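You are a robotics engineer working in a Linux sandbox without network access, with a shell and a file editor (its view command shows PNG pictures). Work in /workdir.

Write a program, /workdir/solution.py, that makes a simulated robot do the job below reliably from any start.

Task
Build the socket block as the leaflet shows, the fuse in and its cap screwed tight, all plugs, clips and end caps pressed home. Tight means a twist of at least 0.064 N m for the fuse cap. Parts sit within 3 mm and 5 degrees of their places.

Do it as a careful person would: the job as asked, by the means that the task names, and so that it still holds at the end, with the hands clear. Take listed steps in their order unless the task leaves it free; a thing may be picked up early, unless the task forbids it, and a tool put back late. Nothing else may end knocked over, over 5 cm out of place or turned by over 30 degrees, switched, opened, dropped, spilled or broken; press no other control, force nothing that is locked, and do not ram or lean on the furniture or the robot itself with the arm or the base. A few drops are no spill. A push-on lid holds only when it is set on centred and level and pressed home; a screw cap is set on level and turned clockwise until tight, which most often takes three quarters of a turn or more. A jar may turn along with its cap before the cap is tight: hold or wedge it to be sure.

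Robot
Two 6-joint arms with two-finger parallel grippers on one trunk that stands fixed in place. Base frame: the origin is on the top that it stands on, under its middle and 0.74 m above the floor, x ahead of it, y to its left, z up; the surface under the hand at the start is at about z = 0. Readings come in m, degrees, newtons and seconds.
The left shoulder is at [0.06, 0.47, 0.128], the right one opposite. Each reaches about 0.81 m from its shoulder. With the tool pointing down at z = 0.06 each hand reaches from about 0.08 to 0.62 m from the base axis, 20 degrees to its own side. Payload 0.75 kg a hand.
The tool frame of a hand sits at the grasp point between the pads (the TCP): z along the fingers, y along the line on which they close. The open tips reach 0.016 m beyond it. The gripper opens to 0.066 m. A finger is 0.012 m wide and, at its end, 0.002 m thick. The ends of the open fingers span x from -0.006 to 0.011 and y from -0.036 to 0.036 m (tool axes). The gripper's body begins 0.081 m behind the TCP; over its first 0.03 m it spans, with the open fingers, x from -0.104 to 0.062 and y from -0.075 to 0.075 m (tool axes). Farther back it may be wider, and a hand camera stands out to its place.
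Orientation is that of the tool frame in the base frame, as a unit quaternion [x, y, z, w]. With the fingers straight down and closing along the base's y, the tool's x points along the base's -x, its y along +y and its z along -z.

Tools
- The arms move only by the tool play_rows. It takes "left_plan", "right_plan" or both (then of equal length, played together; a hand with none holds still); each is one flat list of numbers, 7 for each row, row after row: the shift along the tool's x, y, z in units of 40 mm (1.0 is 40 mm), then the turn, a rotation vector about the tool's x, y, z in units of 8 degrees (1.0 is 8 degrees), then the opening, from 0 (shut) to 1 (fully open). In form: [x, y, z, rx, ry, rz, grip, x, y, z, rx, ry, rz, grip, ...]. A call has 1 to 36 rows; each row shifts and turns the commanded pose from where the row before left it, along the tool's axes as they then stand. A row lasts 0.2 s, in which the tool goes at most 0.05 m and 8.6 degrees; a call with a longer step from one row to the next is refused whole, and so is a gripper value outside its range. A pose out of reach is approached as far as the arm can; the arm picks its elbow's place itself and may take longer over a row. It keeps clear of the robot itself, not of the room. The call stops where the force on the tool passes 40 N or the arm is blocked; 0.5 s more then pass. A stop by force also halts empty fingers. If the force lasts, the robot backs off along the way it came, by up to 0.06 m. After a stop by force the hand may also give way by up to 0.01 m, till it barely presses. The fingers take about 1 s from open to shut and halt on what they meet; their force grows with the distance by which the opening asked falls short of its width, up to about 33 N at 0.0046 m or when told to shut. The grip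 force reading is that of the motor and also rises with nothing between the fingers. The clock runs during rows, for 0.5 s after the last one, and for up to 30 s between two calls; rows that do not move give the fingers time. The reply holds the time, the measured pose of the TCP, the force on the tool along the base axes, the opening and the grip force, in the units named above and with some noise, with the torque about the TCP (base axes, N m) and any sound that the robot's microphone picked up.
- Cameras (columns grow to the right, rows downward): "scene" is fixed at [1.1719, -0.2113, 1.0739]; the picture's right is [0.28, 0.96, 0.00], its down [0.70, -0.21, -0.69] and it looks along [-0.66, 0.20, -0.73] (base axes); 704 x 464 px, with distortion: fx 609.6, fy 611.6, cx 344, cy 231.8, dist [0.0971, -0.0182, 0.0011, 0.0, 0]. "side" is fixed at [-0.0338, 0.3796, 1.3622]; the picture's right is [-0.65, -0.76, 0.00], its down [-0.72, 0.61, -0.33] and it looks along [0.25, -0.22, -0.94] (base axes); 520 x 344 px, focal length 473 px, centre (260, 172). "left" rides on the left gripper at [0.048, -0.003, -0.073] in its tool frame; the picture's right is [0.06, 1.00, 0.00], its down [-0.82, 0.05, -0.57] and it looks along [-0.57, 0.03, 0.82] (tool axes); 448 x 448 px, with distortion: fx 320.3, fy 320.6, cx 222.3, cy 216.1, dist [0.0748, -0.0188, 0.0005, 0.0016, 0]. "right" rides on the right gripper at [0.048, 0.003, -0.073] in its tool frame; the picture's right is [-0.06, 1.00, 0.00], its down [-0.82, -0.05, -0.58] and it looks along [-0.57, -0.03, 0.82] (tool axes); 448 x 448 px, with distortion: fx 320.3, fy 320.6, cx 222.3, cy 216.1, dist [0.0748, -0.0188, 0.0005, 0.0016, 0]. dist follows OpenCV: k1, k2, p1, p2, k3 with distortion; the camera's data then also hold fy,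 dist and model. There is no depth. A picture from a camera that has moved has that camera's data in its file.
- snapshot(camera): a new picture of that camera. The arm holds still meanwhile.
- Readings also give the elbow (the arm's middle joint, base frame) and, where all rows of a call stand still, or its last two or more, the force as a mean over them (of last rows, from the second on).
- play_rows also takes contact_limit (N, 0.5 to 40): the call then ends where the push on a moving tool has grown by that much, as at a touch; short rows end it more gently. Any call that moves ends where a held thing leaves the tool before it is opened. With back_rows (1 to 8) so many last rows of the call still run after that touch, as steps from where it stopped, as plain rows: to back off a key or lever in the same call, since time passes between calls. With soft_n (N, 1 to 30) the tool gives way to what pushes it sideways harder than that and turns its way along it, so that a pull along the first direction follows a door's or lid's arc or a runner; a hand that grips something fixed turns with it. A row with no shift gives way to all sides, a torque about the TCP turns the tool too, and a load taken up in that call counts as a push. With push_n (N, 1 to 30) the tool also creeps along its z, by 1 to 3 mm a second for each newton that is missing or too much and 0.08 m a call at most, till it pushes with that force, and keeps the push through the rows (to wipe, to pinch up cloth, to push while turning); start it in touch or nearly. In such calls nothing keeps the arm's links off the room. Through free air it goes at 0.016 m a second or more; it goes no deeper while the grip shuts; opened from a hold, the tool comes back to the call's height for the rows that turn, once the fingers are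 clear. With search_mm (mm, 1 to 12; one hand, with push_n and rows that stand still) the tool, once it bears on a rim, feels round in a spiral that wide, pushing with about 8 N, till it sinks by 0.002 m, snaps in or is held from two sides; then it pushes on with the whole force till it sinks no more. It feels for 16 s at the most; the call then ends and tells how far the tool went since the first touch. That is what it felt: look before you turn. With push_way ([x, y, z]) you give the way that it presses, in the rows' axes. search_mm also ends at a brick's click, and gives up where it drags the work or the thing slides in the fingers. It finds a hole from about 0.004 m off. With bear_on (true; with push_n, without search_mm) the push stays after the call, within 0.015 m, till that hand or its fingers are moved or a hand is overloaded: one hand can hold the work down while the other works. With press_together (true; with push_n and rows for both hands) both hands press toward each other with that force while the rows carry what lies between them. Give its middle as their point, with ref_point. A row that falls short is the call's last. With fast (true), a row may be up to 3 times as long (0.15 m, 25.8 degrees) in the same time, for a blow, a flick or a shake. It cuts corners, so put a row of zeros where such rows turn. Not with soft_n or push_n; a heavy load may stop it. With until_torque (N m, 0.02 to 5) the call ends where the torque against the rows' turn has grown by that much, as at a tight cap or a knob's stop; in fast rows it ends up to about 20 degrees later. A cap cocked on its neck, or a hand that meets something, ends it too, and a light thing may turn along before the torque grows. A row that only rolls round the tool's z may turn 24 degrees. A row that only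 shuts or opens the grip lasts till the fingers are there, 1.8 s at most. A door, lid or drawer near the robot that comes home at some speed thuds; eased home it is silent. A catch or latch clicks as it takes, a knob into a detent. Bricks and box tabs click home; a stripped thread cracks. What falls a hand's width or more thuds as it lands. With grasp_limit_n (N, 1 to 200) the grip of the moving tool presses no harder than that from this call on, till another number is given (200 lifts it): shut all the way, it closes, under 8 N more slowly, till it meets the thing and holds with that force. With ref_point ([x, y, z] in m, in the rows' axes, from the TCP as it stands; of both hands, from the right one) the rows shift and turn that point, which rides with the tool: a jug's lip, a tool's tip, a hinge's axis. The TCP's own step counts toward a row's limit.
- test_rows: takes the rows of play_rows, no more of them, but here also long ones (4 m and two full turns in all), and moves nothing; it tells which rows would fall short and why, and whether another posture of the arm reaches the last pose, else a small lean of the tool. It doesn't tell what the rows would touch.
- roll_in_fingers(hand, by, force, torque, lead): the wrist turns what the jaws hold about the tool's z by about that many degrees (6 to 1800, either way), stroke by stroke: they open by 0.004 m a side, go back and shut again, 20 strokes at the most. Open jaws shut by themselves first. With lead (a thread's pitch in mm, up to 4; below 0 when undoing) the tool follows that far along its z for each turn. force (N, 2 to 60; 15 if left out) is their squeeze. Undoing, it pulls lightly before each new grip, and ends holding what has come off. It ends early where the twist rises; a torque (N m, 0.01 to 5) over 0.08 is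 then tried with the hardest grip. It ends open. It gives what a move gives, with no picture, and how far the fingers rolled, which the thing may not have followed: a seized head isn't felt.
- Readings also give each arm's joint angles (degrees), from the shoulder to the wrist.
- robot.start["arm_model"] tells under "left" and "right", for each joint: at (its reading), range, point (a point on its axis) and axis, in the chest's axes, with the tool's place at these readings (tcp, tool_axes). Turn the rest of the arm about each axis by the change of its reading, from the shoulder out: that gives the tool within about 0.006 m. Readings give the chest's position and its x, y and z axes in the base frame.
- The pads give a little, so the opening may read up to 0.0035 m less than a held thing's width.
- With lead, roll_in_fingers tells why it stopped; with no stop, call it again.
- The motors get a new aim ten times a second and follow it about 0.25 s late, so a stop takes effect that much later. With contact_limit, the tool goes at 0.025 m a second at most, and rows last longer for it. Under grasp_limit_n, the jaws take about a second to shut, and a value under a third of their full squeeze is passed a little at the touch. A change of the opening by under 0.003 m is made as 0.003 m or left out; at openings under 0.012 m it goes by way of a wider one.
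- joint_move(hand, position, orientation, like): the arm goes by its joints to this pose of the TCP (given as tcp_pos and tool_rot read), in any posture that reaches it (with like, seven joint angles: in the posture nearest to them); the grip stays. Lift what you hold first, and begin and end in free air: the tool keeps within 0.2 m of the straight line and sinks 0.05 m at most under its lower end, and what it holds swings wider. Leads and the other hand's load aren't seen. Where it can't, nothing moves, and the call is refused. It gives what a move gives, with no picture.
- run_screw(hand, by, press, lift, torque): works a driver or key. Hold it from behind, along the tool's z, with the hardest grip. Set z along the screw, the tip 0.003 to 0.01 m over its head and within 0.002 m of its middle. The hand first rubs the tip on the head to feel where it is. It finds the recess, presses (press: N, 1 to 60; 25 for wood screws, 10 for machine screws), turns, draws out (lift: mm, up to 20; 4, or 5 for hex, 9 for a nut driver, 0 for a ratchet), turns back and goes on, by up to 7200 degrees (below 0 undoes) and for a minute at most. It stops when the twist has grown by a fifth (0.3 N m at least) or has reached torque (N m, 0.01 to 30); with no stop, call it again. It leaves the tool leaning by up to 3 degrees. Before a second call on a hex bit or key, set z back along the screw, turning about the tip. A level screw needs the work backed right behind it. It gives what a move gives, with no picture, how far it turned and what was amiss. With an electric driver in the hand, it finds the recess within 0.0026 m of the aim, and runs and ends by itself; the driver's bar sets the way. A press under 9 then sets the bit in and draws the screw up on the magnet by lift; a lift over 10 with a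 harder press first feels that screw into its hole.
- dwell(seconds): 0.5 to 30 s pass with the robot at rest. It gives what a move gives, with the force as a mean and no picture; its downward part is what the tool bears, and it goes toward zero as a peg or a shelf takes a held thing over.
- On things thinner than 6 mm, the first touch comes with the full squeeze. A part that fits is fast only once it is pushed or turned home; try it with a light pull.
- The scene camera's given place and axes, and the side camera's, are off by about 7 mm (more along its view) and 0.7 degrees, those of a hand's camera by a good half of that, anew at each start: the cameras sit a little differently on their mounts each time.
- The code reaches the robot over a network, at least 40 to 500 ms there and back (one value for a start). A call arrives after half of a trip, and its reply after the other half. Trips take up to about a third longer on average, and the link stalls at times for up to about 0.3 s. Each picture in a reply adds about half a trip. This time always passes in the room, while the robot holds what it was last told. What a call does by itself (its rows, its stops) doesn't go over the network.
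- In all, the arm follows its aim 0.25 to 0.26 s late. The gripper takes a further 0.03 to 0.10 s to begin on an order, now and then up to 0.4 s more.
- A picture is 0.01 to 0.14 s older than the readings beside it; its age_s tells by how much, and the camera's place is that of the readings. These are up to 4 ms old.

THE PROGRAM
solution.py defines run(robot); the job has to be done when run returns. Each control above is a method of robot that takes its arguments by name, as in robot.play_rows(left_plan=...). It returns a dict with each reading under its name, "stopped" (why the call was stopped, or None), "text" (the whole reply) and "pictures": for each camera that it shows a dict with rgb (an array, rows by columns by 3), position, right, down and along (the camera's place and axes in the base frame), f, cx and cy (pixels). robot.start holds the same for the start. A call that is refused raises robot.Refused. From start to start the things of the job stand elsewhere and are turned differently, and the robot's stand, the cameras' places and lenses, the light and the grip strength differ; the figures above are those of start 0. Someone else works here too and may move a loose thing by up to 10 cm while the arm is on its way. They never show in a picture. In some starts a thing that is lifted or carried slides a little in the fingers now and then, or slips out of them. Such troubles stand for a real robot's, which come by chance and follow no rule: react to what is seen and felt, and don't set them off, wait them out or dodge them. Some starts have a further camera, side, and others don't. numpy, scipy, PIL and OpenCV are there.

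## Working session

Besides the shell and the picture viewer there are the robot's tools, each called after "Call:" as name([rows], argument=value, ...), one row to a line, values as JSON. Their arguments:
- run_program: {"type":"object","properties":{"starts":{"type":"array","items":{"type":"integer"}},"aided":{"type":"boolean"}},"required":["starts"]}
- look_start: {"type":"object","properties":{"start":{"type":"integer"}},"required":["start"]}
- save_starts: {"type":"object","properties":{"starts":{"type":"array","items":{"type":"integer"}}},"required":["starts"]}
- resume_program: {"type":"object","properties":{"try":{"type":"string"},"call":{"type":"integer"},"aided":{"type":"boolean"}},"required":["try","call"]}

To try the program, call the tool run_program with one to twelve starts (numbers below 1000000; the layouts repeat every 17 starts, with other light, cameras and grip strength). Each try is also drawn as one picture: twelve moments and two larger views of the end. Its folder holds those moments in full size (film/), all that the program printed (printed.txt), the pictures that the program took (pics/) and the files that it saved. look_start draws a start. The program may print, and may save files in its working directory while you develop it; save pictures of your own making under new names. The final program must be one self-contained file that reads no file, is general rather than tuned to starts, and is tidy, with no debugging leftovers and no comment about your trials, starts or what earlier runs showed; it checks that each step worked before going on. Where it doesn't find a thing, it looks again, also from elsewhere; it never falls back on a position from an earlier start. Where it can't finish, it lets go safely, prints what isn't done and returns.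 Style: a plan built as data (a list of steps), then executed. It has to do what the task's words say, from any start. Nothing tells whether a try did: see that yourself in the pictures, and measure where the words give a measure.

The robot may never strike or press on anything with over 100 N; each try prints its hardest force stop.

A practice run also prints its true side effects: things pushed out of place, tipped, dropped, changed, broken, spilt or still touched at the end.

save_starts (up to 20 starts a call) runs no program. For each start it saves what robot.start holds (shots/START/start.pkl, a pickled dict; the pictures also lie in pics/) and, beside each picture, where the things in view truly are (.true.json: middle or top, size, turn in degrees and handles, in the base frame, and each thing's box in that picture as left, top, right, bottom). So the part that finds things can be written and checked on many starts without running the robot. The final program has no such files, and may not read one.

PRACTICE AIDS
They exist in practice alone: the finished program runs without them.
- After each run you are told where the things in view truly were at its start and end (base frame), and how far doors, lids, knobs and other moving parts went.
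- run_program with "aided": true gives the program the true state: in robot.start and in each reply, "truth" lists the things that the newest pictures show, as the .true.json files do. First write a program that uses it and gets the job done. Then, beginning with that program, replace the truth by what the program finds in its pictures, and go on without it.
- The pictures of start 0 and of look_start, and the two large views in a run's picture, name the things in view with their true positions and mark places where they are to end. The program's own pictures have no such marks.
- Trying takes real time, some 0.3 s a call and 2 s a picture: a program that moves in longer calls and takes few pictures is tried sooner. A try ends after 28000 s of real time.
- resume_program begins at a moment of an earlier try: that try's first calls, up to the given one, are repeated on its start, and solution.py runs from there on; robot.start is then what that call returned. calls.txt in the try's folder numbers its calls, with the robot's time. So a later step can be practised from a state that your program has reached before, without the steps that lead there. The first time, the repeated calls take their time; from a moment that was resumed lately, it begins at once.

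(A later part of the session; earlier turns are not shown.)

```bash
cd /workdir; cat src/h_cell.py; cat tmp/dev.py tmp/x_b.py
```

```text
# ---------------------------------------------------------------- the work cell: seeing and moving

# Where the left camera looks (x, y) and which way it faces; the right one mirrors that.
SURVEY = ((180, 420, 150), (120, 180, 120), (-120, 180, 90), (0, 180, 60), (-60, 300, 0), (-120, 90, 0), (0, 420, -60),
          (180, 420, -90), (-120, 420, -90), (60, 150, -90), (120, 300, -180))
RAIL_PLAY = np.array([1.6, 1.4, 0.6])


@functools.lru_cache(maxsize=None)
def gripper_skin(width, sweep=0.0):
    """Points on the gripper, and the room that each needs beyond the fingertips'."""
    solids = make_gripper(width, sweep)
    spacings = (4, 13, 4, 13, 22, 18, 40)
    skins = [solid.skin(spacing) for solid, spacing in zip(solids, spacings)]
    return np.concatenate(skins), np.concatenate([np.full(len(s), min(0.4 * (d - 4), 7)) for s, d in zip(skins, spacings)])


class Part:
    """One part of the kit: T is its pose where it rests, grasp the tool's pose in its frame while it is held.

    leads tells how strongly the pictures so far speak against each other way round that it might lie.
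    """

    def __init__(self, name):
        self.name, self.kind = name, KINDS[name]
        self.T = self.grasp = self.last = self.carrier = None
        self.placed = self.snapped = self.fast = False
        self.leads = np.zeros(len(self.kind.lookalikes))
        self.failures = []

    @property
    def body(self):
        return self.kind.shape, self.T

    def solids(self):
        return [solid.at(self.T) for solid in self.kind.shape.solids]

    def lose(self, T):
        """Notes that the part was last at T and is no longer known to be anywhere."""
        self.last, self.T, self.leads = T[:3, 3], None, 0 * self.leads
        self.placed = self.snapped = self.fast = False


class Cell:
    """Both arms, and what is known of the table."""

    def __init__(self, robot):
        self.robot = robot
        self.calibration = Calibration(find_base(View(robot.start["pictures"]["scene"])))
        self.arms = [Arm(robot, hand, self.calibration) for hand in HANDS]
        self.arms[0].partner, self.arms[1].partner = self.arms[::-1]
        self.rail = np.eye(4)
        self.parts = []
        self.white = dict.fromkeys(HANDS)
        self.clutter = make_surroundings() + [solid.at(self.calibration.base) for solid in make_robot_feet()]

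    def resting(self, but=()):
        return [part for part in self.parts if part.T is not None and part not in but]

    def obstacles(self, arm=None, but=()):
        """All that stands on the table, and the other arm if one is named."""
        solids = BOARD.solids + [solid.at(self.rail) for solid in RAIL.solids] + self.clutter
        return sum((part.solids() for part in self.resting(but)), solids + (arm.partner.solids() if arm else []))

    def bodies(self, but=()):
        """The parts, at rest or in a hand, as (shape, pose)."""
        held = [(arm.held.kind.shape, arm.load) for arm in self.arms if arm.held is not None and arm.held not in but]
        return [part.body for part in self.resting(but)] + held

    def room(self, arm, path, solids):
        """The clearance of the hand and its load at each of the joint angles."""
        points, pad = gripper_skin(round(max(arm.width, arm.opening)))
        if arm.held is not None:
            load = apply(inv(arm.held.grasp), arm.held.kind.skin)
            points, pad = np.r_[points, load], np.r_[pad, np.zeros(len(load))]
        return np.where(arm.chain.allows(path), (clearance(apply(arm.place(path), points), solids) - pad).min(-1), -1)

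    def detours(self, arm, tools, many):
        """Yields stops to go by between two poses of the tool, the plainest first."""
        yield []
        for lift in (25, 60, 110, 170):
            a, b = (arm.solve(shift(z=tools[:, 2, 3].max() + lift - T[2, 3]) @ T) for T in tools)
            yield from ([a], [b], [a, b])
        (a, b), rest = arm.solve(tools @ shift(z=-60)), self.rest(arm)
        yield from ([a], [b], [a, b], [rest], [a, rest], [rest, b], [a, rest, b])
        for steps in np.random.default_rng(0).uniform((-90, -90, 0), (90, 90, 150), (150 * many, 2, 3)):
            yield [arm.solve(shift(*step) @ T @ shift(z=-25)) for step, T in zip(steps, tools)]

    def route(self, arm, goal, margin=14, many=False):
        """Stops of a free way from the arm's joints to the goal's, or None."""
        solids = self.obstacles(arm)
        ends = np.array([arm.q, goal])
        tools = arm.place(ends)
        wanted = np.minimum(self.room(arm, ends, solids) - 1, margin)
        for vias in self.detours(arm, tools, many):
            stops = [arm.q, *vias, goal]
            if not np.isnan(stops).any():
                path = arm.spaced(stops, 16, 7)
                away = np.linalg.norm(arm.place(path)[:, None, :3, 3] - tools[:, :3, 3], axis=2)
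                if (self.room(arm, path, solids) > np.minimum((wanted + 0.15 * away).min(1), margin)).all():
                    return stops
        return None

    def travel(self, arm, goal, still=1):
        """Takes an arm to joint angles through free air; the other arm makes way if it can."""
        if np.isnan(goal).any():
            raise Trouble(f"the {arm.hand} arm does not reach")
        for _ in range(2):
            if arm.adrift:
                arm.regain_aim()
            stops, other = self.route(arm, goal), arm.partner
            if stops is None and not other.parked and other.held is None and self.route(other, self.rest(other)):
                self.park(other)
                stops = self.route(arm, goal)
            stops = stops or self.route(arm, goal, 14, True) or self.route(arm, goal, 5, True)
            if stops is None:
                raise Trouble(f"no free way for the {arm.hand} arm")
            if arm.follow(arm.spaced(stops), still):
                raise Trouble(f"the {arm.hand} arm met something")
            if np.abs(arm.q - goal).max() < 4:
                return
            log("ADRIFT", arm.hand, arm.q - goal)
            arm.adrift, arm.centre = True, np.zeros(6)
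        raise Trouble(f"the {arm.hand} arm does not get where it is sent")

    def rest(self, arm):
        return np.array([-22.0 * arm.side, -88, 80, 0, 98, 0])

    def park(self, arm):
        if not arm.parked:
            self.travel(arm, self.rest(arm), 0)
            arm.parked = True

    def register(self, view, guess=None, wide=False):
        """Fits the picture's camera to the board and the rail, from what the readings lead one to expect."""
        node, H = self.calibration.camera(view.arm, view.q)
        blockers = self.bodies()
        if wide:
            guess = find_camera(view, node.T, node.cov, [(BOARD, np.eye(4)), (RAIL, self.rail)], blockers).T
        node.T = node.T if guess is None else guess
        node.rail = Node(self.rail, spread(0.4, 0.4, 0.01, 0.01, 0.01, 0.12))
        fit([(view, node, BOARD, Node(np.eye(4))), (view, node, RAIL, node.rail)], (6, 4, 3, 2), blockers)
        error = gap(node.T, node.prior)
        node.surprise = float(np.sqrt(error @ node.info @ error))
        node.trusted = node.support > 25 and node.share > 0.45 and node.surprise < 6
        return node, H

    def recapture(self, view):
        """Registers a picture on the guess that the board has been pushed; None if that does not explain it."""
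        cov = self.calibration.cov.copy()
        self.calibration.loosen(8, 1.0)
        node, H = self.register(view, wide=True)
        log("recapture", node, gap(node.T, node.prior))
        if node.trusted and node.share > 0.6:
            return node, H
        self.calibration.cov = cov
        return None

    def locate(self, view, guess=None):
        """Sets the picture's camera pose, and learns from it."""
        node, H = self.register(view)
        if guess is not None:
            node = max(node, self.register(view, guess)[0], key=lambda n: n.support * n.trusted)
        elif node.expected > 150 and not node.trusted:
            node, H = self.recapture(view) or (node, H)
        if node.trusted:
            self.calibration.learn(node, H)
        if node.trusted and guess is None and node.rail.share > 0.5:
            x, y, yaw = np.clip(gap(node.rail.T, np.eye(4))[[0, 1, 5]], -RAIL_PLAY, RAIL_PLAY)
            self.rail = shift(x, y) @ turn(EZ, yaw)
        view.node, view.pose = node, node.T if node.trusted else node.prior
        return view

    def develop(self, view):
        self.white[view.arm.hand] = paint(view, self.rail, self.clutter, self.white[view.arm.hand])
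        return view

    def calibrate(self, views):
        """Finds the arms' errors from pictures of which no camera pose is known yet, the clearest first."""
        found = [(view, self.register(view, wide=True)[0]) for view in views]
        found.sort(key=lambda pair: -pair[1].share * min(pair[1].support, 300))
        for view, node in found:
            self.locate(view, node.T)
        for _ in range(2):
            self.calibration.forget()
            for view, _ in found:
                self.locate(view, view.pose)

    def sights(self, arm, point, distance, leans):
        """Joint angles that show the point above the fingertips, with the ways that the camera faces and the tool's leans."""
        ray = apply(arm.mount, distance * unit(np.array([0, -0.28, 1])))
        bearings, leans = np.array(list(itertools.product(range(-180, 180, 10), leans))).T
        T = np.tile(np.eye(4), (len(leans), 1, 1))
        T[:, :3, :3] = spins(2, bearings) @ spins(1, -leans) @ DOWN
        T[:, :3, 3] = point - T[:, :3, :3] @ ray
        q = arm.solve(T)
        reached = ~np.isnan(q).any(1)
        return q[reached], bearings[reached], leans[reached]

    def look_from(self, arm, choices):
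        """A picture from the first of these joint angles that is free, or None."""
        solids = self.obstacles(arm)
        for q in itertools.islice((q for q in choices if self.room(arm, q, solids) > 14), 25):
            if self.route(arm, q) is not None:
                self.travel(arm, q, 2)
                return arm.snap()
        return None

    def look(self, arm, point, distance, bearing, lean=0):
        arm.opening = OPEN
        q, bearings, leans = self.sights(arm, np.asarray(point, float), distance, (0, 15, -15, 30, 45))
        return self.look_from(arm, q[np.argsort(np.abs(wrap(bearings - bearing)) + 3 * np.abs(leans - lean))])

    def survey(self):
        """Pictures of the whole table from both hands."""
        views = []
        for arm in self.arms:
            self.park(arm.partner)
            views += filter(None, [self.look(arm, (x, y * arm.side, BOARD_TOP), 340, bearing * arm.side, -15) for x, y, bearing in SURVEY])
            self.park(arm)
        self.calibrate(views)
        return [self.develop(view) for view in views]

    def find_all(self, parts, views):
        for part in parts:
            found = search(part.kind, views, self.bodies())
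            part.T = found.T if found and found.quality > 1.3 else None
        for part in parts:
            if part.T is not None:
                known = self.bodies([part])
                evidences = clearest([Evidence(view, part.kind.colour, known) for view in views], part.T[:3, 3], norm(part.kind.half), 8)
                part.T = identify(part.kind, part.T, evidences, [*known, (BOARD, np.eye(4))]).T
# ---- development helpers (not part of the final program)
import pickle,time,os,sys,io
np.set_printoptions(precision=2,suppress=True,linewidth=170)
LOG=open('log.txt','w'); CALLS=[0]; TRACE=[]
def log(*a): print(f'[{CALLS[0]}]',*a,file=LOG,flush=True)
class Spy:
    def __init__(s,r): s.r=r; s.start=r.start; s.Refused=r.Refused
    def __getattr__(s,n):
        f=getattr(s.r,n)
        def g(**k):
            CALLS[0]+=1; out=f(**k); s.last=out
            return out
        return g
_take=Arm.take
def take(self,reply):
    _take(self,reply)
    if reply.get('heard'): log('HEARD',reply['heard'])
    TRACE.append(dict(call=CALLS[0],hand=self.hand,q=self.q,t=reply['time'],F=reply[self.hand+'_ft_force'],M=reply[self.hand+'_moment'],w=self.width,g=reply[self.hand+'_gripper_force'],stopped=reply.get('stopped')))
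Arm.take=take
_send=Arm.send
def send(self,commands,**k):
    out=_send(self,commands,**k); TRACE[-1]['cmd']=self.chain.inverse(self.command); return out
Arm.send=send
class P(pickle.Pickler):
    def persistent_id(s,o):
        if isinstance(o,Spy): return 'robot'
        if isinstance(o,Kind): return [k for k,v in KINDS.items() if v is o][0]
    def reducer_override(s,o):
        if isinstance(o,type) and globals().get(o.__name__) is o and o.__module__==Arm.__module__: return eval,('__import__("builtins").GL["%s"]'%o.__name__,)
        return NotImplemented
import builtins; builtins.GL=globals()
def save(obj,name):
    with open(name+'.pkl','wb') as f: P(f).dump((CALLS[0],obj))
    log('saved',name)
def load(path,robot):
    u=pickle.Unpickler(open(path,'rb')); u.persistent_load=lambda i: robot if i=='robot' else KINDS[i]
    CALLS[0],obj=u.load(); return obj

N=[0]
def note(**k): TRACE[-1].update(k)
def shots(name,views,bodies=()):
    for view in views:
        im=cv2.resize(np.uint8(255*(np.clip(view.image,0,255)/255)**0.7)[:,:,::-1],None,fx=1.5,fy=1.5)
        for sh,T in bodies:
            for p in Trace(view,view.pose,sh,T).pixels: cv2.circle(im,tuple(int(x) for x in np.round(((p+0.5)*1.5-0.5)*4)),4,(0,255,0),-1,cv2.LINE_AA,2)
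        cv2.imwrite(f'v{CALLS[0]:04d}_{N[0]%10}_{name}.jpg',im); N[0]+=1
Sighting.__repr__=lambda s:f'<fill {s.fill:.2f} edges {s.edges:.2f}/{s.node.expected:.0f} q {s.quality:.2f} lead {np.min(getattr(s,"leads",[0,0])[1:],initial=99):.0f}>'
Node.__repr__=lambda s:f'<cam {s.share:.2f}/{s.expected:.0f} {"ok" if getattr(s,"trusted",0) else "UNTRUSTED"} {getattr(s,"surprise",0):.1f}>'
def guarded(f):
    def run(robot):
        import traceback
        try: f(Spy(robot))
        except BaseException: log(traceback.format_exc()); raise
        finally: pickle.dump(TRACE,open('trace.pkl','wb')); log('end; robot time',TRACE[-1]['t'] if TRACE else 0,'cpu',round(time.process_time()))
    return run

def truth(job,*names):
    for t in job.robot.last.get('truth') or []:
        if any(n==t.get('name') for n in names): log('   TRUTH',{k:v for k,v in t.items() if k not in ('box','size','size_m')})
def steps(job,ks):
    import traceback
    done=[]
    for k in ks:
        step=PLAN[k]
        log('=== step',k,step.part,'t',TRACE[-1]['t'],time.strftime('%H:%M:%S'))
        try:
            trouble=job.perform(step)
            if not trouble: done.append(step); job.mend(done)
        except Exception:
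            log(traceback.format_exc()); trouble='crash'
        save(job,f's{k}')
        if trouble:
            log('FAILED',step.part,trouble)
            if step.action=='slide': break
            try:
                job.recover()
                for a in job.arms:
                    if a.held: job.set_aside(a)
            except Exception:
                log(traceback.format_exc()); break
    return done
def begin(robot):
    job=Job(robot); log('base',job.calibration.base[:3,3]); job.find_loose()
    for p in job.parts: log('found',p.name,None if p.T is None else p.T[:3,3])
    save(job,'s_'); return job
@guarded
def run(robot):
    job=begin(robot)
    done=steps(job,range(len(PLAN)))
    log('=== review')
    for step in done:
        if step.action in ('press','screw'):
            trouble=job.perform(step)
            if trouble: log('FAILED review',step.part,trouble)
    for a in job.arms: job.park(a)
    log('=== END',len(done),dict(job.arms[0].sounds))
    print('done',len(done),'of',len(PLAN),dict(job.arms[0].sounds))
```

```bash
cd /workdir; cat src/i_grasp.py; cat src/e_calib.py
```

```text
# ---------------------------------------------------------------- grasps and regrasps

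TIP, PAD_MIDDLE = 16.0, 3.0
NARROW, SHALLOW = 2.5, 6.5
# The tool's tilt that costs as much as half a hand-over, and the elbow's bend below which a pose costs more.
Needs = collections.namedtuple("Needs", "lean bend")
CASUAL = Needs(60, 0)


def room_of(tools, widths, sweep, solids, table=True):
    """The clearance of the gripper at each of the poses."""
    out = np.empty(len(tools))
    for width in np.unique(widths):
        points, pad = gripper_skin(float(width), min(sweep, (OPEN - width) / 2))
        chosen = widths == width
        out[chosen] = (clearance(apply(tools[chosen], points), solids, 12, table) - pad).min(-1)
    return out


@functools.lru_cache(maxsize=None)
def grasps_of(kind):
    """The ways to hold a kind of part: the tool's poses in its frame, the widths, and the costs."""
    rows = []
    for k in kind.jaws:
        i, j = (k + 1) % 3, (k + 2) % 3
        middle, width = kind.span(k)
        for angle, flip in itertools.product(range(0, 360, 15), (1, -1)):
            along = np.cos(np.radians(angle)) * np.eye(3)[i] + np.sin(np.radians(angle)) * np.eye(3)[j]
            R = axes(along, flip * np.eye(3)[k])
            length, breadth = (1 / np.abs(R[:, n] / kind.half).max() for n in (2, 0))
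            square = angle % 90 == 0
            depths = {length + 3, length + 6} if k == 2 else {min(d, max(2 * length - 3.5, length + 2)) for d in (10, 17, 25)[:3 - kind.stands]}
            depths |= {SHALLOW} if square and k < 2 and length > 12 else set()
            for depth, aside in itertools.product(depths, (0, breadth - 5.5, 5.5 - breadth) if square and breadth > 8.5 and k < 2 else (0,)):
                place = middle + (depth - length - TIP) * along + (aside - PAD_MIDDLE) * R[:, 0]
                cost = 0.1 * max(0, 17 - depth) + 0.04 * abs(aside) + 0.2 * (not square) + 0.15 * max(0, width / 2 - 25)
                cost += (k == 2) + 3 * (depth == SHALLOW and length > 12)
                rows += [(turn(EZ, spin) @ pose(R, place), width, cost) for spin in (range(0, 180, 30) if kind.is_round else (0,))]
    T, width, cost = (np.array(column) for column in zip(*rows))
    keep = room_of(T, width + 1.2, 0.0, kind.shape.solids, False) > 0.3
    return T[keep], width[keep], cost[keep]


def pinched(kind, grasp):
    """The nearest grasp in which the part lies flat and in the middle between the fingers."""
    P = inv(grasp)
    if kind.is_round:
        P = P @ turn(EZ, heading(P[1, :3]))
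    k = np.abs(P[1, :3]).argmax()
    normal = P[:3, k] * np.sign(P[1, k])
    R, middle = rotv(unit(np.cross(normal, EY)) * angle_between(normal, EY)) @ P[:3, :3], kind.span(k)[0]
    return inv(pose(R, apply(P, middle) * (1, 0, 1) - R @ middle))


def width_of(kind, grasp):
    return kind.span(np.abs(grasp[:3, 1]).argmax())[1]


def posture_cost(q):
    """Grows towards the stretched arm, the straight wrist and the ends of the rolls; infinite out of reach."""
    cost = (np.maximum(35 - q[..., 2], 0) / 20) ** 2 + (np.maximum(40 - q[..., 4], 0) / 20) ** 2
    return np.nan_to_num(cost + (q[..., 3] / 110) ** 2 + (q[..., 5] / 200) ** 4, nan=np.inf)


def strain(q, needs):
    """The cost of working with a stretched arm."""
    return (np.nan_to_num(np.maximum(needs.bend - q[..., 2], 0)) / 7) ** 2


@functools.lru_cache(maxsize=None)
def meeting_places():
    turns = Rotation.random(2500, random_state=0).as_matrix()
    return np.array([pose(R, (260 + 40 * (k % 3), 50 * (k // 3 % 3 - 1), 190 + 50 * (k // 9 % 2))) for k, R in enumerate(turns)])


def meeting(cell, holder, grasp, approach):
    """A pose in the air for a held part at which the other arm can take these poses in the part's frame."""
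    places, other = cell.calibration.base @ meeting_places(), holder.partner
    own, others = holder.solve(places @ grasp), [other.solve(places @ T) for T in approach]
    cost = posture_cost(own) + posture_cost(holder.solve(places @ grasp @ shift(z=-50))) + sum(posture_cost(q) for q in others)
    solids = cell.obstacles()
    for k in np.argsort(cost)[:25]:
        if np.isfinite(cost[k]) and all(np.abs(q[k] - others[0][k]).max() < 60 for q in others):
            tools = places[k] @ np.array([grasp, *approach])
            links = holder.solids(own[k])[-2:]
            if (room_of(tools, np.full(len(tools), OPEN), 0.0, solids) > 4.9).all() and \
                    (room_of(tools[1:], np.full(len(approach), OPEN), 0.0, links) > 4.9).all():
                return places[k]
    return None


class Planner:
    """Finds the cheapest chain of grasps that takes a part from where it is to one of the goal poses.

    A station is a pose at which a hand takes or leaves the part. A hold is an arm and a grasp. Stations and
    hand-overs start with hopeful costs and are checked for collisions only once a chain uses them.
    """
    RELAY, HANDOVER = 3.0, 4.0

    def __init__(self, cell, part, goals, needs, later=None):
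        self.cell, self.part, self.later = cell, part, later
        self.T, self.width, self.cost = grasps_of(part.kind)
        self.holder = cell.holder(part)
        if self.holder:
            self.T, self.cost = np.r_[self.T, [part.grasp]], np.r_[self.cost, 0]
            self.width = np.r_[self.width, width_of(part.kind, part.grasp)]
        for failed in part.failures:
            self.cost = self.cost + 1.5 * (np.linalg.norm(self.T[:, :3, 1:3] - failed[:3, 1:3], axis=(1, 2)) < 0.2)
        self.solids = cell.obstacles(but=[part])
        relays = self.relays()
        self.stations = np.array([*goals, *relays] + ([] if self.holder else [part.T]))
        self.goals, self.rests = slice(len(goals)), slice(len(goals), len(goals) + len(relays))
        self.costs = np.array([self.hope(T, needs if k < len(goals) else CASUAL) for k, T in enumerate(self.stations)])
        self.checked = np.zeros(len(self.stations), bool)
        abreast, facing = (self.T[:, :3, k] @ self.T[:, :3, k].T for k in (1, 2))
        self.passes = np.where(facing < 0.3, self.HANDOVER + 0.8 * facing ** 2 + 0.6 * abreast ** 2 + self.cost[:, None] + self.cost, np.inf)
        self.passes = np.array([self.passes, self.passes], np.float32)
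        self.compared = np.zeros(len(self.T), bool)

    def relays(self):
        """Poses on the table between the arms in which the part lies still."""
        kind, base = self.part.kind, self.cell.calibration.base
        ups = [EZ] if kind.stands else [EZ, -EZ] if kind.is_round else [EX, -EX, EY, -EY, -EZ]
        found = []
        for up, (x, level), aside in itertools.product(ups, ((-74, BOARD_TOP), (-155, 0)), (0, -45, 45)):
            height = np.abs(up) @ kind.half
            if height < 1.9 * np.sort(kind.half * (1 - np.abs(up)))[1]:
                poses = np.array([pose(rot(EZ, yaw) @ axes(up, (1, 1, 1) if kind.is_round else np.roll(up, 1)).T,
                                       (x, base[1, 3] + aside, level + height)) for yaw in range(0, 1 if kind.is_round else 360, 30)])
                room = clearance(apply(poses, kind.skin), self.solids[1:], table=False).min(-1)
                if not (aside and any(norm(T[:3, 3] - (x, base[1, 3], level + height)) < 1 for T in found)):
                    found += list(poses[room > 4])
        return found

    def hope(self, T, needs):
        """The cost of each hold at a station if nothing is in the way."""
        tools = T @ self.T
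        tilt = np.degrees(np.arccos(np.clip(-tools[:, 2, 2], -1, 1)))
        hull = np.concatenate([solid.points for solid in make_gripper(20.0)])
        open_ = np.flatnonzero((tilt < 62) & (apply(tools, hull)[..., 2].min(1) > 0.5))
        costs = np.full((2, len(tools)), np.inf, np.float32)
        tools = tools[open_]
        off_centre = np.linalg.norm(apply(tools, [(PAD_MIDDLE, 0, 8)])[:, 0, :2] - T[:2, 3], axis=1)
        for arm in self.cell.arms:
            q = arm.solve(np.array([tools, shift(z=self.part.kind.tip + 25) @ tools, tools @ shift(z=-35)]))
            jump = np.where(np.abs(q - q[0]).max((0, 2)) < 45, 0, np.inf)
            unfit = strain(q[0], needs) + 2 * (tilt[open_] / needs.lean) ** 2 + 2 * off_centre / needs.lean
            costs[arm.index, open_] = posture_cost(q).max(0) + jump + self.cost[open_] + unfit
        return costs

    def check(self, k):
        open_ = np.flatnonzero(np.isfinite(self.costs[k]).any(0))
        room = room_of(self.stations[k] @ self.T[open_], self.width[open_], NARROW, self.solids)
        if self.later is not None and k < self.goals.stop:
            room = np.minimum(room, room_of(self.later @ self.T[open_], self.width[open_], NARROW, self.solids) - 3.5)
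        self.costs[k][:, open_] += np.select([room > 0.3, room > -1.5], [0.8 * np.maximum(3 - room, 0), 10 - 4 * room], np.inf)
        self.checked[k] = True

    def compare(self, g):
        """Checks which grasps leave room for the fingers of this one."""
        open_ = np.flatnonzero(np.isfinite(self.passes[:, g]).any(0) & ~self.compared)
        if len(open_):
            hand = make_gripper(self.width[g], min(NARROW + 1, (OPEN - self.width[g]) / 2))
            room = room_of(inv(self.T[g]) @ self.T[open_], self.width[open_], NARROW + 1, hand, False)
            extra = np.where(room > 2.0, 0.7 * np.maximum(5.5 - room, 0), np.inf)
            self.passes[:, g, open_] += extra
            self.passes[:, open_, g] += extra
        self.compared[g] = True

    def chain(self):
        """The cheapest chain at the costs known so far: its cost, and its moves as (what, arm, grasp, station or grasp)."""
        levels, rests = [self.costs[self.goals].min(0)], self.costs[self.rests]
        for _ in range(3):
            onward = (rests + levels[-1]).min((1, 2), initial=np.inf)
            by_table = (rests + onward[:, None, None]).min(0, initial=np.inf) + self.RELAY
            levels.append(np.minimum.reduce([levels[-1], by_table, (self.passes + levels[-1][::-1, None, :]).min(2)]))
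        if self.holder:
            a, g = self.holder.index, len(self.T) - 1
            total, moves = levels[-1][a, g], []
        else:
            a, g = np.unravel_index((self.costs[-1] + levels[-1]).argmin(), levels[-1].shape)
            total, moves = self.costs[-1, a, g] + levels[-1][a, g], [("pick", a, g, len(self.stations) - 1)]
        for n in (2, 1, 0):
            if np.isfinite(total) and levels[n + 1][a, g] < levels[n][a, g]:
                passing = self.passes[a, g] + levels[n][1 - a]
                if passing.min() <= levels[n + 1][a, g]:
                    moves.append(("pass", a, g, passing.argmin()))
                    a, g = 1 - a, passing.argmin()
                else:
                    r = self.rests.start + (rests[:, a, g] + (rests + levels[n]).min((1, 2))).argmin()
                    moves.append(("put", a, g, r))
                    a, g = np.unravel_index((self.costs[r] + levels[n]).argmin(), levels[n].shape)
                    moves.append(("pick", a, g, r))
        return total, moves + [("fit", a, g, self.costs[self.goals, a, g].argmin())]

    def direct(self):
        """The cost, the arm and the grasp of the best single hold from where the part rests to the first goal."""
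        for k in (0, len(self.stations) - 1):
            self.check(k)
        costs = self.costs[0] + self.costs[-1]
        a, g = np.unravel_index(costs.argmin(), costs.shape)
        return costs[a, g], self.cell.arms[a], self.T[g]

    def plan(self):
        """The cost and the moves, each as (what, arm, the grasp taken or kept, the part's pose); no moves if none works."""
        if not self.holder:
            self.check(len(self.stations) - 1)
        for _ in range(600):
            total, moves = self.chain()
            if not np.isfinite(total):
                break
            stations = {k for what, _, _, k in moves if what != "pass" and not self.checked[k]}
            pairs = [(g, k) for what, _, g, k in moves if what == "pass" and not (self.compared[g] or self.compared[k])]
            for k in stations:
                self.check(k)
            for g, k in pairs:
                self.compare(g if moves[0][2] == g else k)
            if stations or pairs:
                continue
            out = []
            for what, a, g, k in moves:
                arm = self.cell.arms[a]
                place = meeting(self.cell, arm, self.T[g], [self.T[k], self.T[k] @ shift(z=-60)]) if what == "pass" else self.stations[k]
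                if place is None:
                    self.passes[a, g, k] = np.inf
                    break
                out.append((what, arm, self.T[k if what == "pass" else g], place))
            else:
                return total, out
        return np.inf, []


# ---------------------------------------------------------------- calibration

class Trouble(Exception):
    """A step did not go as planned."""


class Slip(Trouble):
    """A part has left the fingers."""


class Calibration:
    """A Kalman filter for the gap between what the arms read and where the cameras see them.

    Each arm has joint offsets, the give of its joints under load, a step of its tool and a step of its base.
    """
    SIGMAS = np.array([2.5] * 6 + [0, 0.1, 0.1, 0.3, 0.3, 0] + [1, 1, 1, 0.4, 0.4, 0.4] + [1.5, 1.5, 1.5, 0.3, 0.3, 0.3])
    NOISE = spread(0.25, 0.25, 0.25, 0.07, 0.07, 0.07)

    def __init__(self, base):
        self.base = base
        self.state = np.zeros((2, len(self.SIGMAS)))
        self.forget()

    def forget(self):
        """Keeps the estimate as a first guess, but no longer trusts it."""
        self.cov = np.diag(np.tile(self.SIGMAS, 2) ** 2)
        self.loosen(12, 1.0, 1.0)

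    def loosen(self, slide, twist, height=0.0):
        """Allows for a move of the board."""
        n = len(self.SIGMAS)
        common = np.zeros((2 * n, 6))
        common[n - 6:n] = common[-6:] = np.eye(6)
        self.cov += common @ spread(slide, slide, height, 0, 0, twist) @ common.T

    def frames(self, x):
        return pose(rotv(x[21:]), x[18:21]) @ self.base, pose(rotv(x[15:18]), x[12:15])

    def place(self, arm, q, x=None):
        """Where the tool truly is at these joint readings."""
        x = self.state[arm.index] if x is None else x
        base, tool = self.frames(x)
        return base @ arm.chain.forward(q + x[:6] + x[6:12] * arm.chain.loads(q))[0] @ tool

    def solve(self, arm, T):
        """The joint readings at which the tool truly is at T."""
        x = self.state[arm.index]
        base, tool = self.frames(x)
        q = arm.chain.inverse(inv(base) @ T @ inv(tool)) - x[:6]
        return q - x[6:12] * arm.chain.loads(q - x[6:12] * arm.chain.loads(q))

    def camera(self, arm, q):
        """The camera's expected pose as a node, and how that changes with the state."""
        x = self.state[arm.index]
        T = self.place(arm, q) @ arm.mount
        H = np.zeros((6,) + self.state.shape)
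        for k, step in enumerate(0.01 * np.eye(len(x))):
            H[:, arm.index, k] = 100 * gap(self.place(arm, q, x + step) @ arm.mount, T)
        H = H.reshape(6, -1)
        return Node(T, H @ self.cov @ H.T + self.NOISE), H

    def learn(self, node, H):
        """Takes in a camera's node after it was fitted to its picture."""
        gain = self.cov @ H.T @ node.info
        self.state += (gain @ gap(node.T, node.prior)).reshape(self.state.shape)
        self.cov -= gain @ (inv(node.info) - node.cov) @ gain.T


def finger_edges(side):
    edges = Shape(1.0)
    outline = [(13.6, 14 * side, -12), (8, 2 * side, 16)], [(8, 0, 16), (-1.9, 0, 16)], [(-1.9, 0, 16), (-20.3, 5.05 * side, -35)]
    for a, b in outline:
        edges.edge(a, b, EX - EZ)
    return edges.done()


def find_mount(view, given, width):
    """The hand camera's true place on its gripper, from the outline of the open fingers."""
    fingers = [(finger_edges(side), Node(shift(0, side * width / 2))) for side in (-1, 1)]
    cov = spread(4, 3, 5, 0.25, 0.25, 0.25)
    dark = copy.copy(view)
    lit = np.repeat(view.image.max(2)[:, :, None] > 82, 3, 2)
    dark.image = cv2.GaussianBlur(200 * lit.astype(np.float32), (0, 0), 1.0)
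    tries = [Node(shift(*offset) @ given, cov, given) for offset in itertools.product((-4, 0, 4), repeat=3)]
    for node in tries:
        fit([(dark, node, *finger) for finger in fingers], (20, 14, 10, 7, 4))
    node = Node(max(tries, key=lambda n: n.support).T, cov, given)
    fit([(view, node, *finger) for finger in fingers], (4, 3, 2, 2))
    return node


def find_base(view):
    """The base frame's pose in the board's frame, from the scene camera's picture."""
    guesses = []
    for x, y, yaw in itertools.product(range(250, 400, 45), range(-120, 200, 40), (-6, -3, 0, 3, 6)):
        camera = inv(shift(x, y) @ turn(EZ, yaw)) @ view.read
        traces = [Trace(view, camera, shape, np.eye(4)) for shape in (BOARD, RAIL)]
        for merit, offset in best_shifts(view, traces, 16):
            view.pose = camera
            middle = view.project(np.zeros((1, 3)))[0]
            guesses.append((merit, shift(*-view.at_height(middle + offset, 0)[0]) @ camera))
    tries = []
    for _, camera in sorted(guesses, key=lambda g: -g[0])[:8]:
        cov = carried(spread(20, 20, 1, 0.1, 0.1, 3), np.zeros(3), camera[:3, 3]) + spread(8, 8, 8, 0.7, 0.7, 0.7)
        tries.append(Node(camera, cov))
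        fit([(view, tries[-1], shape, Node(np.eye(4))) for shape in (BOARD, RAIL)], (8, 6, 4, 3, 2))
    view.pose = max(tries, key=lambda n: n.support).T
    board = view.read @ inv(view.pose)
    x, y, _ = board[:3, 3]
    return inv(shift(x, y) @ turn(EZ, heading(board[:3, 0])))
```

```bash
cd /workdir; cat src/g_find.py
```

```text
# ---------------------------------------------------------------- finding parts

# A tint is (log red/green, log blue/green, log brightness) in a picture that is balanced on the board's wood.
# A colour runs through three tints, from shade to glare, with a spread in hue and one in brightness.
COLOURS = {
    "table": ((-0.1, -0.12, 4.8), (-0.1, -0.11, 5.1), (-0.1, -0.11, 5.25), 0.03, 0.12),
    "board": ((0.24, -0.31, 4.5), (0.23, -0.32, 4.84), (0.22, -0.32, 4.95), 0.03, 0.12),
    "pine": ((0.27, -0.49, 4.12), (0.19, -0.39, 5.08), (0.13, -0.28, 5.3), 0.03, 0.12),
    "metal": ((0.03, -0.05, 4.7), (0, 0, 5.4), (-0.06, 0.09, 5.66), 0.03, 0.12),
    "seam": ((-0.1, -0.11, 4.9), (0.2, -0.3, 4.8), (0.02, -0.04, 5.3), 0.04, 0.25),
    "black": ((0.19, -0.24, 3.56), (0, 0, 4.17), (0.02, -0.02, 4.54), 0.035, 0.2),
    "grey": ((0.07, -0.09, 4.14), (0.02, -0.04, 4.7), (-0.01, 0, 5.12), 0.03, 0.12),
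    "white": ((0.08, -0.12, 4.86), (0.01, -0.04, 5.4), (-0.02, 0, 5.55), 0.03, 0.12),
    "cream": ((0.11, -0.24, 4.71), (0.04, -0.14, 5.35), (0.02, -0.1, 5.45), 0.03, 0.2),
    "red": ((1.01, -0.38, 4.04), (0.89, -0.11, 4.8), (0.35, -0.05, 5.11), 0.05, 0.15),
    "blue": ((-0.16, 0.28, 3.99), (-0.42, 0.43, 4.77), (-0.09, 0.18, 5.05), 0.035, 0.17),
    "green": ((-0.38, -0.49, 3.94), (-0.48, -0.36, 4.74), (-0.17, -0.17, 5.1), 0.04, 0.13),
    "yellow": ((0.22, -1.58, 4.69), (0.17, -1.12, 4.96), (0.14, -0.7, 5.16), 0.035, 0.25),
    "orange": ((0.74, -1.17, 3.86), (0.54, -0.65, 4.49), (0.42, -0.43, 4.9), 0.045, 0.3),
    "purple": ((0.31, 0.18, 4.2), (0.35, 0.52, 4.3), (0.24, 0.47, 4.9), 0.035, 0.16),
    "pink": ((0.56, 0, 4.5), (0.6, 0.13, 4.75), (0.42, 0.16, 5.3), 0.035, 0.14),
    "teal": ((-0.8, -0.08, 4.2), (-0.7, 0, 4.8), (-0.35, -0.01, 5.05), 0.04, 0.16),
}
GROUNDS = ("table", "board", "pine", "metal", "seam")
SEAM, CLUTTER = 4, 5
BINS = np.array([(-1.5, 0.03, 100), (-1.8, 0.03, 90), (2.8, 0.14, 21)])


def tints(rgb):
    rgb = rgb + 8
    return np.log(np.stack([rgb[..., 0] / rgb[..., 1], rgb[..., 2] / rgb[..., 1], rgb.mean(-1)], -1))


@functools.lru_cache(maxsize=None)
def density(colour):
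    """How likely each bin is for a colour."""
    grid = np.stack(np.meshgrid(*(lo + step * (np.arange(n) + 0.5) for lo, step, n in BINS), indexing="ij"), -1).reshape(-1, 3)
    shade, plain, glare, hue, brightness = COLOURS[colour]
    sigmas, total = np.array([hue, hue, brightness]), 0
    for mean in [*np.linspace(shade, plain, 5), *np.linspace(plain, glare, 5)]:
        d2 = (((grid - mean) / sigmas) ** 2).sum(1)
        total = total + (1 + d2 / 8) ** -5.5 + 0.015 * (1 + d2 / 48) ** -5.5
    return (0.1 * total / sigmas.prod()).astype(np.float32)


@functools.lru_cache(maxsize=None)
def evidence_table(colour):
    """From -1 to 1 for each ground and bin: how much a pixel speaks for a part of this colour."""
    own = density(colour)
    rest = 0.15 * np.max([density(c) for c in COLOURS if c != colour and c not in GROUNDS], axis=0) + 1.0
    table, board, pine, metal, seam = (density(ground) for ground in GROUNDS)
    rows = []
    for behind in (table, board + 0.1 * pine, pine + 0.1 * board, metal, seam + 0.3 * (table + board + pine)):
        rows.append((own - 2 * behind - 0.4 * rest) / (own + 2 * behind + rest))
    return np.array(rows + [np.minimum(rows[0], 0.2) * 0.5])


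def silhouette(view, solid, mask, value):
    """Paints a solid's outline into the mask."""
    points = solid.points
    if norm(solid.hi - solid.lo) > 120:
        points = np.concatenate([np.linspace(a, b, 12) for a, b in itertools.combinations(points, 2)])
    pixels, depth = view.project(points)
    pixels = pixels[depth > 12]
    if len(pixels) > 2:
        cv2.fillConvexPoly(mask, cv2.convexHull(np.round(np.clip(pixels, -2000, 2000) * 4).astype(np.int32)), value, cv2.LINE_8, 2)


def paint(view, rail, clutter, white):
    """Notes for each pixel what lies behind it on the bare bench, and its balanced colour; returns the balance."""
    ground = np.full((view.height, view.width), CLUTTER, np.uint8)
    for kind, solids in ((0, [TABLE]), (1, BOARD.solids[:1]), (2, BOARD.solids[1:]), (3, [s.at(rail) for s in RAIL.solids]), (CLUTTER, clutter)):
        for solid in solids:
            silhouette(view, solid, ground, kind)
    sample = view.image[::4, ::4][((ground == 1) & (view.free > 0))[::4, ::4]]
    if len(sample):
        ratios = np.log((sample[:, :2] + 8) / (sample[:, 1:] + 8))
        sample = sample[((ratios > 0.03) & (ratios < 0.7)).all(1)]
    if len(sample) > 60:
        wood = np.median(sample, axis=0)
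        share = 1.0 if white is None else len(sample) / (len(sample) + 1500)
        white = wood if white is None else wood ** share * white ** (1 - share)
    if white is not None:
        index = np.clip((tints(view.image * np.float32((150, 118, 84) / white)) - BINS[:, 0]) / BINS[:, 1], 0, BINS[:, 2] - 1).astype(int)
        view.bins = np.ravel_multi_index(tuple(np.moveaxis(index, -1, 0)), tuple(BINS[:, 2].astype(int))).astype(np.int32)
    view.ground = np.where((cv2.morphologyEx(ground, cv2.MORPH_GRADIENT, np.ones((3, 3))) > 0) & (ground != CLUTTER), SEAM, ground)
    return white


class Evidence:
    """What a view says of one colour, leaving out what known bodies explain."""

    def __init__(self, view, colour, known=()):
        self.view = view
        self.open = view.free.copy()
        for shape, T in (*known, *view.blockers):
            for solid in shape.solids:
                silhouette(view, solid.at(T), self.open, 0)
        raw = evidence_table(colour)[view.ground, view.bins]
        self.map = np.where(self.open > 0, raw, 0).astype(np.float32)
        self.outline = copy.copy(view)
        self.outline.image = cv2.GaussianBlur(np.repeat(100 * (1 + raw[:, :, None]), 3, 2).astype(np.float32), (0, 0), 1.0)

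    def seen(self, point, radius):
        """The share of a ball round the point that the picture shows."""
        ring = point + radius * np.array([(0, 0, 0), (1, 0, 0), (-1, 0, 0), (0, 1, 0), (0, -1, 0)]) @ self.view.pose[:3, :3].T
        pixels, depth = self.view.project(ring)
        return float((self.view.shows(pixels) & (depth > 30)).mean())

    def cover(self, shape, T):
        """The sum of evidence within the body's outline, and the outline's area, in square millimetres."""
        mask = np.zeros(self.map.shape, np.uint8)
        for solid in shape.solids:
            silhouette(self.view, solid.at(T), mask, 1)
        scale = (self.view.project(T[:3, 3])[1] / self.view.f[0]) ** 2
        return scale * float(self.map[mask > 0].sum()), scale * float((mask & self.open).sum())


SEARCH = np.stack(np.meshgrid(np.arange(-280, 330, 4.0), np.arange(-540, 552, 4.0), (8, 18, 30, 46, 75), indexing="ij"), -1)


def likely_spots(kind, evidences, count):
    """Places where several pictures agree on the part's colour, the strongest first."""
    total, weight = np.zeros(SEARCH.shape[:3], np.float32), np.zeros(SEARCH.shape[:3], np.float32)
    radius = 0.5 * np.sort(kind.half)[:2].mean()
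    for e in evidences:
        if "search" not in e.view.cache:
            pixels, depth = e.view.project(SEARCH)
            index = np.flatnonzero(e.view.shows(pixels) & (depth > 50) & (depth < 480))
            e.view.cache["search"] = index, pixels.reshape(-1, 2)[index].astype(np.float32), float(np.median(np.r_[depth.ravel()[index], 300]))
        index, pixels, depth = e.view.cache["search"]
        if len(index):
            blurred = cv2.GaussianBlur(np.dstack([e.map, e.open.astype(np.float32)]), (0, 0), radius * e.view.f[0] / depth)
            values = e.view.sample(pixels, blurred)
            total.ravel()[index] += values[:, 0]
            weight.ravel()[index] += values[:, 1]
    merit = total / (weight + 1.0)
    flat, spots = merit.max(2), []
    for _ in range(count):
        i, j = np.unravel_index(flat.argmax(), flat.shape)
        if flat[i, j] < -0.05 + 0.15 * bool(spots):
            break
        spots.append(SEARCH[i, j, merit[i, j].argmax()])
        cv2.circle(flat, (int(j), int(i)), int((kind.half.max() + 8) / 4), -1, -1)
    return spots


def clearest(evidences, point, radius, count):
    """The pictures that show a place best, from differing sides."""
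    rated = [(e.seen(point, radius) ** 2 / norm(e.view.pose[:3, 3] - point), e, unit(e.view.pose[:3, 3] - point)) for e in evidences]
    rated, chosen = [r for r in rated if r[0] > 0.3 / 600], []
    while rated and len(chosen) < count:
        best = max(rated, key=lambda r: r[0] * min([1] + [0.3 + 2 * norm(r[2] - c[2]) for c in chosen]))
        chosen.append(best)
        rated = [r for r in rated if r is not best]
    return [c[1] for c in chosen]


@functools.lru_cache(maxsize=None)
def box_attitudes():
    """Orientations of a box that differ in outline, and which of them lie flat on a face."""
    ups = [(EX, True), (EY, True), (EZ, True)]
    for k in np.arange(40) + 0.5:
        z, a = k / 40, np.pi * (k * 0.618 % 1)
        ups.append((np.array([np.sqrt(1 - z * z) * np.cos(a), np.sqrt(1 - z * z) * np.sin(a), z]), False))
    for (a, b), tilt in itertools.product(itertools.permutations(np.eye(3), 2), (14, 30)):
        ups.append((np.cos(np.radians(tilt)) * a + np.sin(np.radians(tilt)) * b, False))
    found = [(rot(EZ, yaw) @ axes(up, (0.3, 0.5, 0.8)).T, flat) for up, flat in ups for yaw in (range(0, 180, 10) if flat else range(0, 360, 20))]
    return np.array([f[0] for f in found]), np.array([f[1] for f in found])


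def rough_poses(kind, evidences, spot, count):
    """Poses of the part's body near a spot whose outlines best cover its colour in the pictures."""
    turns, flat = box_attitudes()
    pitch = max(1.2, norm(kind.half) / 11)
    inner, outer = int(norm(kind.half) / pitch) + 1, 9
    cells = pitch * np.array(list(itertools.product(range(-inner, inner + 1), repeat=2)), np.float32)
    offsets = pitch * np.array(list(itertools.product(range(-5, 6), range(-5, 6), range(-5, 6))))
    total = np.zeros((len(turns), len(offsets)), np.float32)
    for e in evidences:
        frame = axes(spot - e.view.pose[:3, 3], EY)
        line = pitch * np.arange(-inner - outer, inner + outer + 1)
        plane = spot + line[:, None, None] * frame[:, 0] + line[None, :, None] * frame[:, 1]
        pixels, depth = e.view.project(plane)
        patch = e.view.sample(pixels, cv2.GaussianBlur(e.map, (0, 0), 0.4 * pitch * e.view.f[0] / depth.mean()))
        windows = np.lib.stride_tricks.sliding_window_view(patch, (2 * inner + 1,) * 2).reshape(-1, len(cells))
        edges = (frame.T @ turns)[:, :2] * kind.half
        normals = np.stack([-edges[:, 1], edges[:, 0]], -1)
        widths = np.abs(normals @ edges).sum(2) + 1e-6
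        inside = (np.abs((normals / widths[:, :, None]).astype(np.float32) @ cells.T) <= 1).all(1)
        i, j = np.clip(np.round(offsets @ frame[:, :2] / pitch).astype(int) + outer, 0, 2 * outer).T
        total += (inside.astype(np.float32) @ windows.T)[:, i * (2 * outer + 1) + j]
    lowest = spot[2] + offsets[:, 2] - (np.abs(turns[:, 2]) @ kind.half)[:, None]
    total = np.where(lowest > -pitch, total * np.where(flat, 1.04, 1.0)[:, None], -np.inf)
    merits, poses = total.max(1), []
    for k in np.argsort(-merits)[:150]:
        boxy = turns[k] * kind.half ** 2 @ turns[k].T
        if all(norm(boxy - other) > 0.12 * norm(kind.half) ** 2 * max(np.ptp(kind.half) / kind.half.max(), 0.1) for other, _ in poses):
            poses.append((boxy, pose(turns[k], spot + offsets[total[k].argmax()])))
        if len(poses) == count:
            break
    return [T for _, T in poses]


LOOSE, FLAT = spread(5, 5, 5, 10, 10, 10), spread(5, 5, 0.1, 0.1, 0.1, 10)
SURE = 10


def mark_contrast(kind, T, view, blockers):
    """How much brighter the bright points of the part's mark are than the dark ones, or 0 where they do not show."""
    points, eye = apply(T, kind.mark.reshape(-1, 3)), view.pose[:3, 3]
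    pixels = view.project(points)[0]
    facing = unit(eye - points[0]) @ T[:3, 2] * np.sign(kind.mark[0, 0, 2])
    if facing < 0.3 or not view.shows(pixels).all() or hidden(points, eye, blockers).any():
        return 0.0
    mark, opposite = view.sample(pixels).reshape(2, -1).mean(1) + 8
    return float(np.clip(np.log(mark / opposite), -0.3, 0.3))


class Sighting:
    """A pose of a part, fitted to pictures and rated by them."""

    def __init__(self, kind, T, evidences, blockers, spans=(3, 2), cov=LOOSE):
        self.kind, self.node = kind, Node(T, cov)
        self.traces = fit([(e.view, Node(e.view.pose), kind.shape, self.node) for e in evidences], spans, blockers)
        self.T = self.node.T
        covers = np.array([e.cover(kind.shape, self.T) for e in evidences])
        self.fill = 0.4 if kind.colour == "metal" else covers[:, 0].sum() / max(covers[:, 1].sum(), 1)
        self.edges = self.node.share
        self.quality = self.fill + 2 * self.edges
        self.merit = self.node.support - 0.4 * self.node.expected + 0.04 * covers[:, 0].sum()
        if kind.mark is not None:
            self.merit += 60 * sum(mark_contrast(kind, self.T, e.view, blockers) for e in evidences)


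def outlined(kind, T, evidences, blockers):
    """The pose at which the part's body best follows the border of its colour."""
    node = Node(T, LOOSE)
    fit([(e.outline, Node(e.view.pose), kind.hull, node) for e in evidences], (6, 4, 3), blockers)
    return node


def resting(kind, T):
    """The pose at which the part lies flat on the board or the table, if that is near T."""
    k = np.abs(T[2, :3]).argmax()
    up = T[:3, k] * np.sign(T[2, k])
    level = min((0.0, BOARD_TOP), key=lambda z: abs(z + kind.half[k] - T[2, 3]))
    if angle_between(up, EZ) < 12 and abs(level + kind.half[k] - T[2, 3]) < 4:
        return pose(rotv(unit(np.cross(up, EZ)) * angle_between(up, EZ)) @ T[:3, :3], (*T[:2, 3], level + kind.half[k]))
    return None


def refined(kind, T, evidences, blockers, spans=(3, 2)):
    """A sighting near T; one that lies flat is preferred where it explains the pictures as well."""
    free = Sighting(kind, T, evidences, blockers, spans)
    flat = resting(kind, free.T)
    if flat is not None:
        flat = Sighting(kind, flat, evidences, blockers, spans, FLAT)
        if flat.merit > free.merit - 0.03 * free.node.expected:
            return flat
    return free


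def weigh(kind, merits):
    """The best of the ways round that a part may lie, and its lead over each way as counted from it."""
    best, ways = int(np.argmax(merits)), kind.lookalikes
    others = [next((m for m, S in zip(merits, ways) if kind.agree(ways[best] @ R, S)), -np.inf) for R in ways]
    return best, np.minimum(merits[best] - np.array(others), 2 * SURE)


def is_sure(leads):
    return np.min(leads[1:], initial=np.inf) >= SURE


def identify(kind, T, evidences, blockers, leads=0):
    """The likeliest way round that the part lies in this place, given the leads of T over the other ways so far."""
    tries = [Sighting(kind, T @ pose(R), evidences, blockers, (4, 3) if np.abs(np.abs(R) @ kind.half - kind.half).max() > 1 else (3,))
             if not kind.stands or R[2, 2] > 0 or abs(T[2, 2]) < 0.8 else None for R in kind.lookalikes]
    best, leads = weigh(kind, np.array([s.merit if s else -np.inf for s in tries]) - leads)
    found = refined(kind, tries[best].T, evidences, blockers)
    found.leads = leads
    return found


def examine(kind, evidences, spot, blockers):
    """The best sighting of a part near a spot."""
    chosen = clearest(evidences, spot, norm(kind.half), 5)
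    if len(chosen) < 2:
        return None
    nodes = [outlined(kind, T, chosen, blockers) for T in rough_poses(kind, chosen, spot, 4)]
    best = max(nodes, key=lambda n: sum(e.cover(kind.hull, n.T)[0] for e in chosen) * (0.5 + n.share))
    return identify(kind, best.T, chosen, blockers)


def search(kind, views, known, near=None):
    """The best sighting of a part that is none of the known bodies, or None."""
    evidences = [Evidence(view, kind.colour, known) for view in views]
    best = None
    for spot in likely_spots(kind, evidences, 4):
        found = examine(kind, evidences, spot, [*known, (BOARD, np.eye(4))])
        if found and (best is None or found.quality > best.quality):
            best = found
        if best and best.quality > 2.1:
            break
    return best
```

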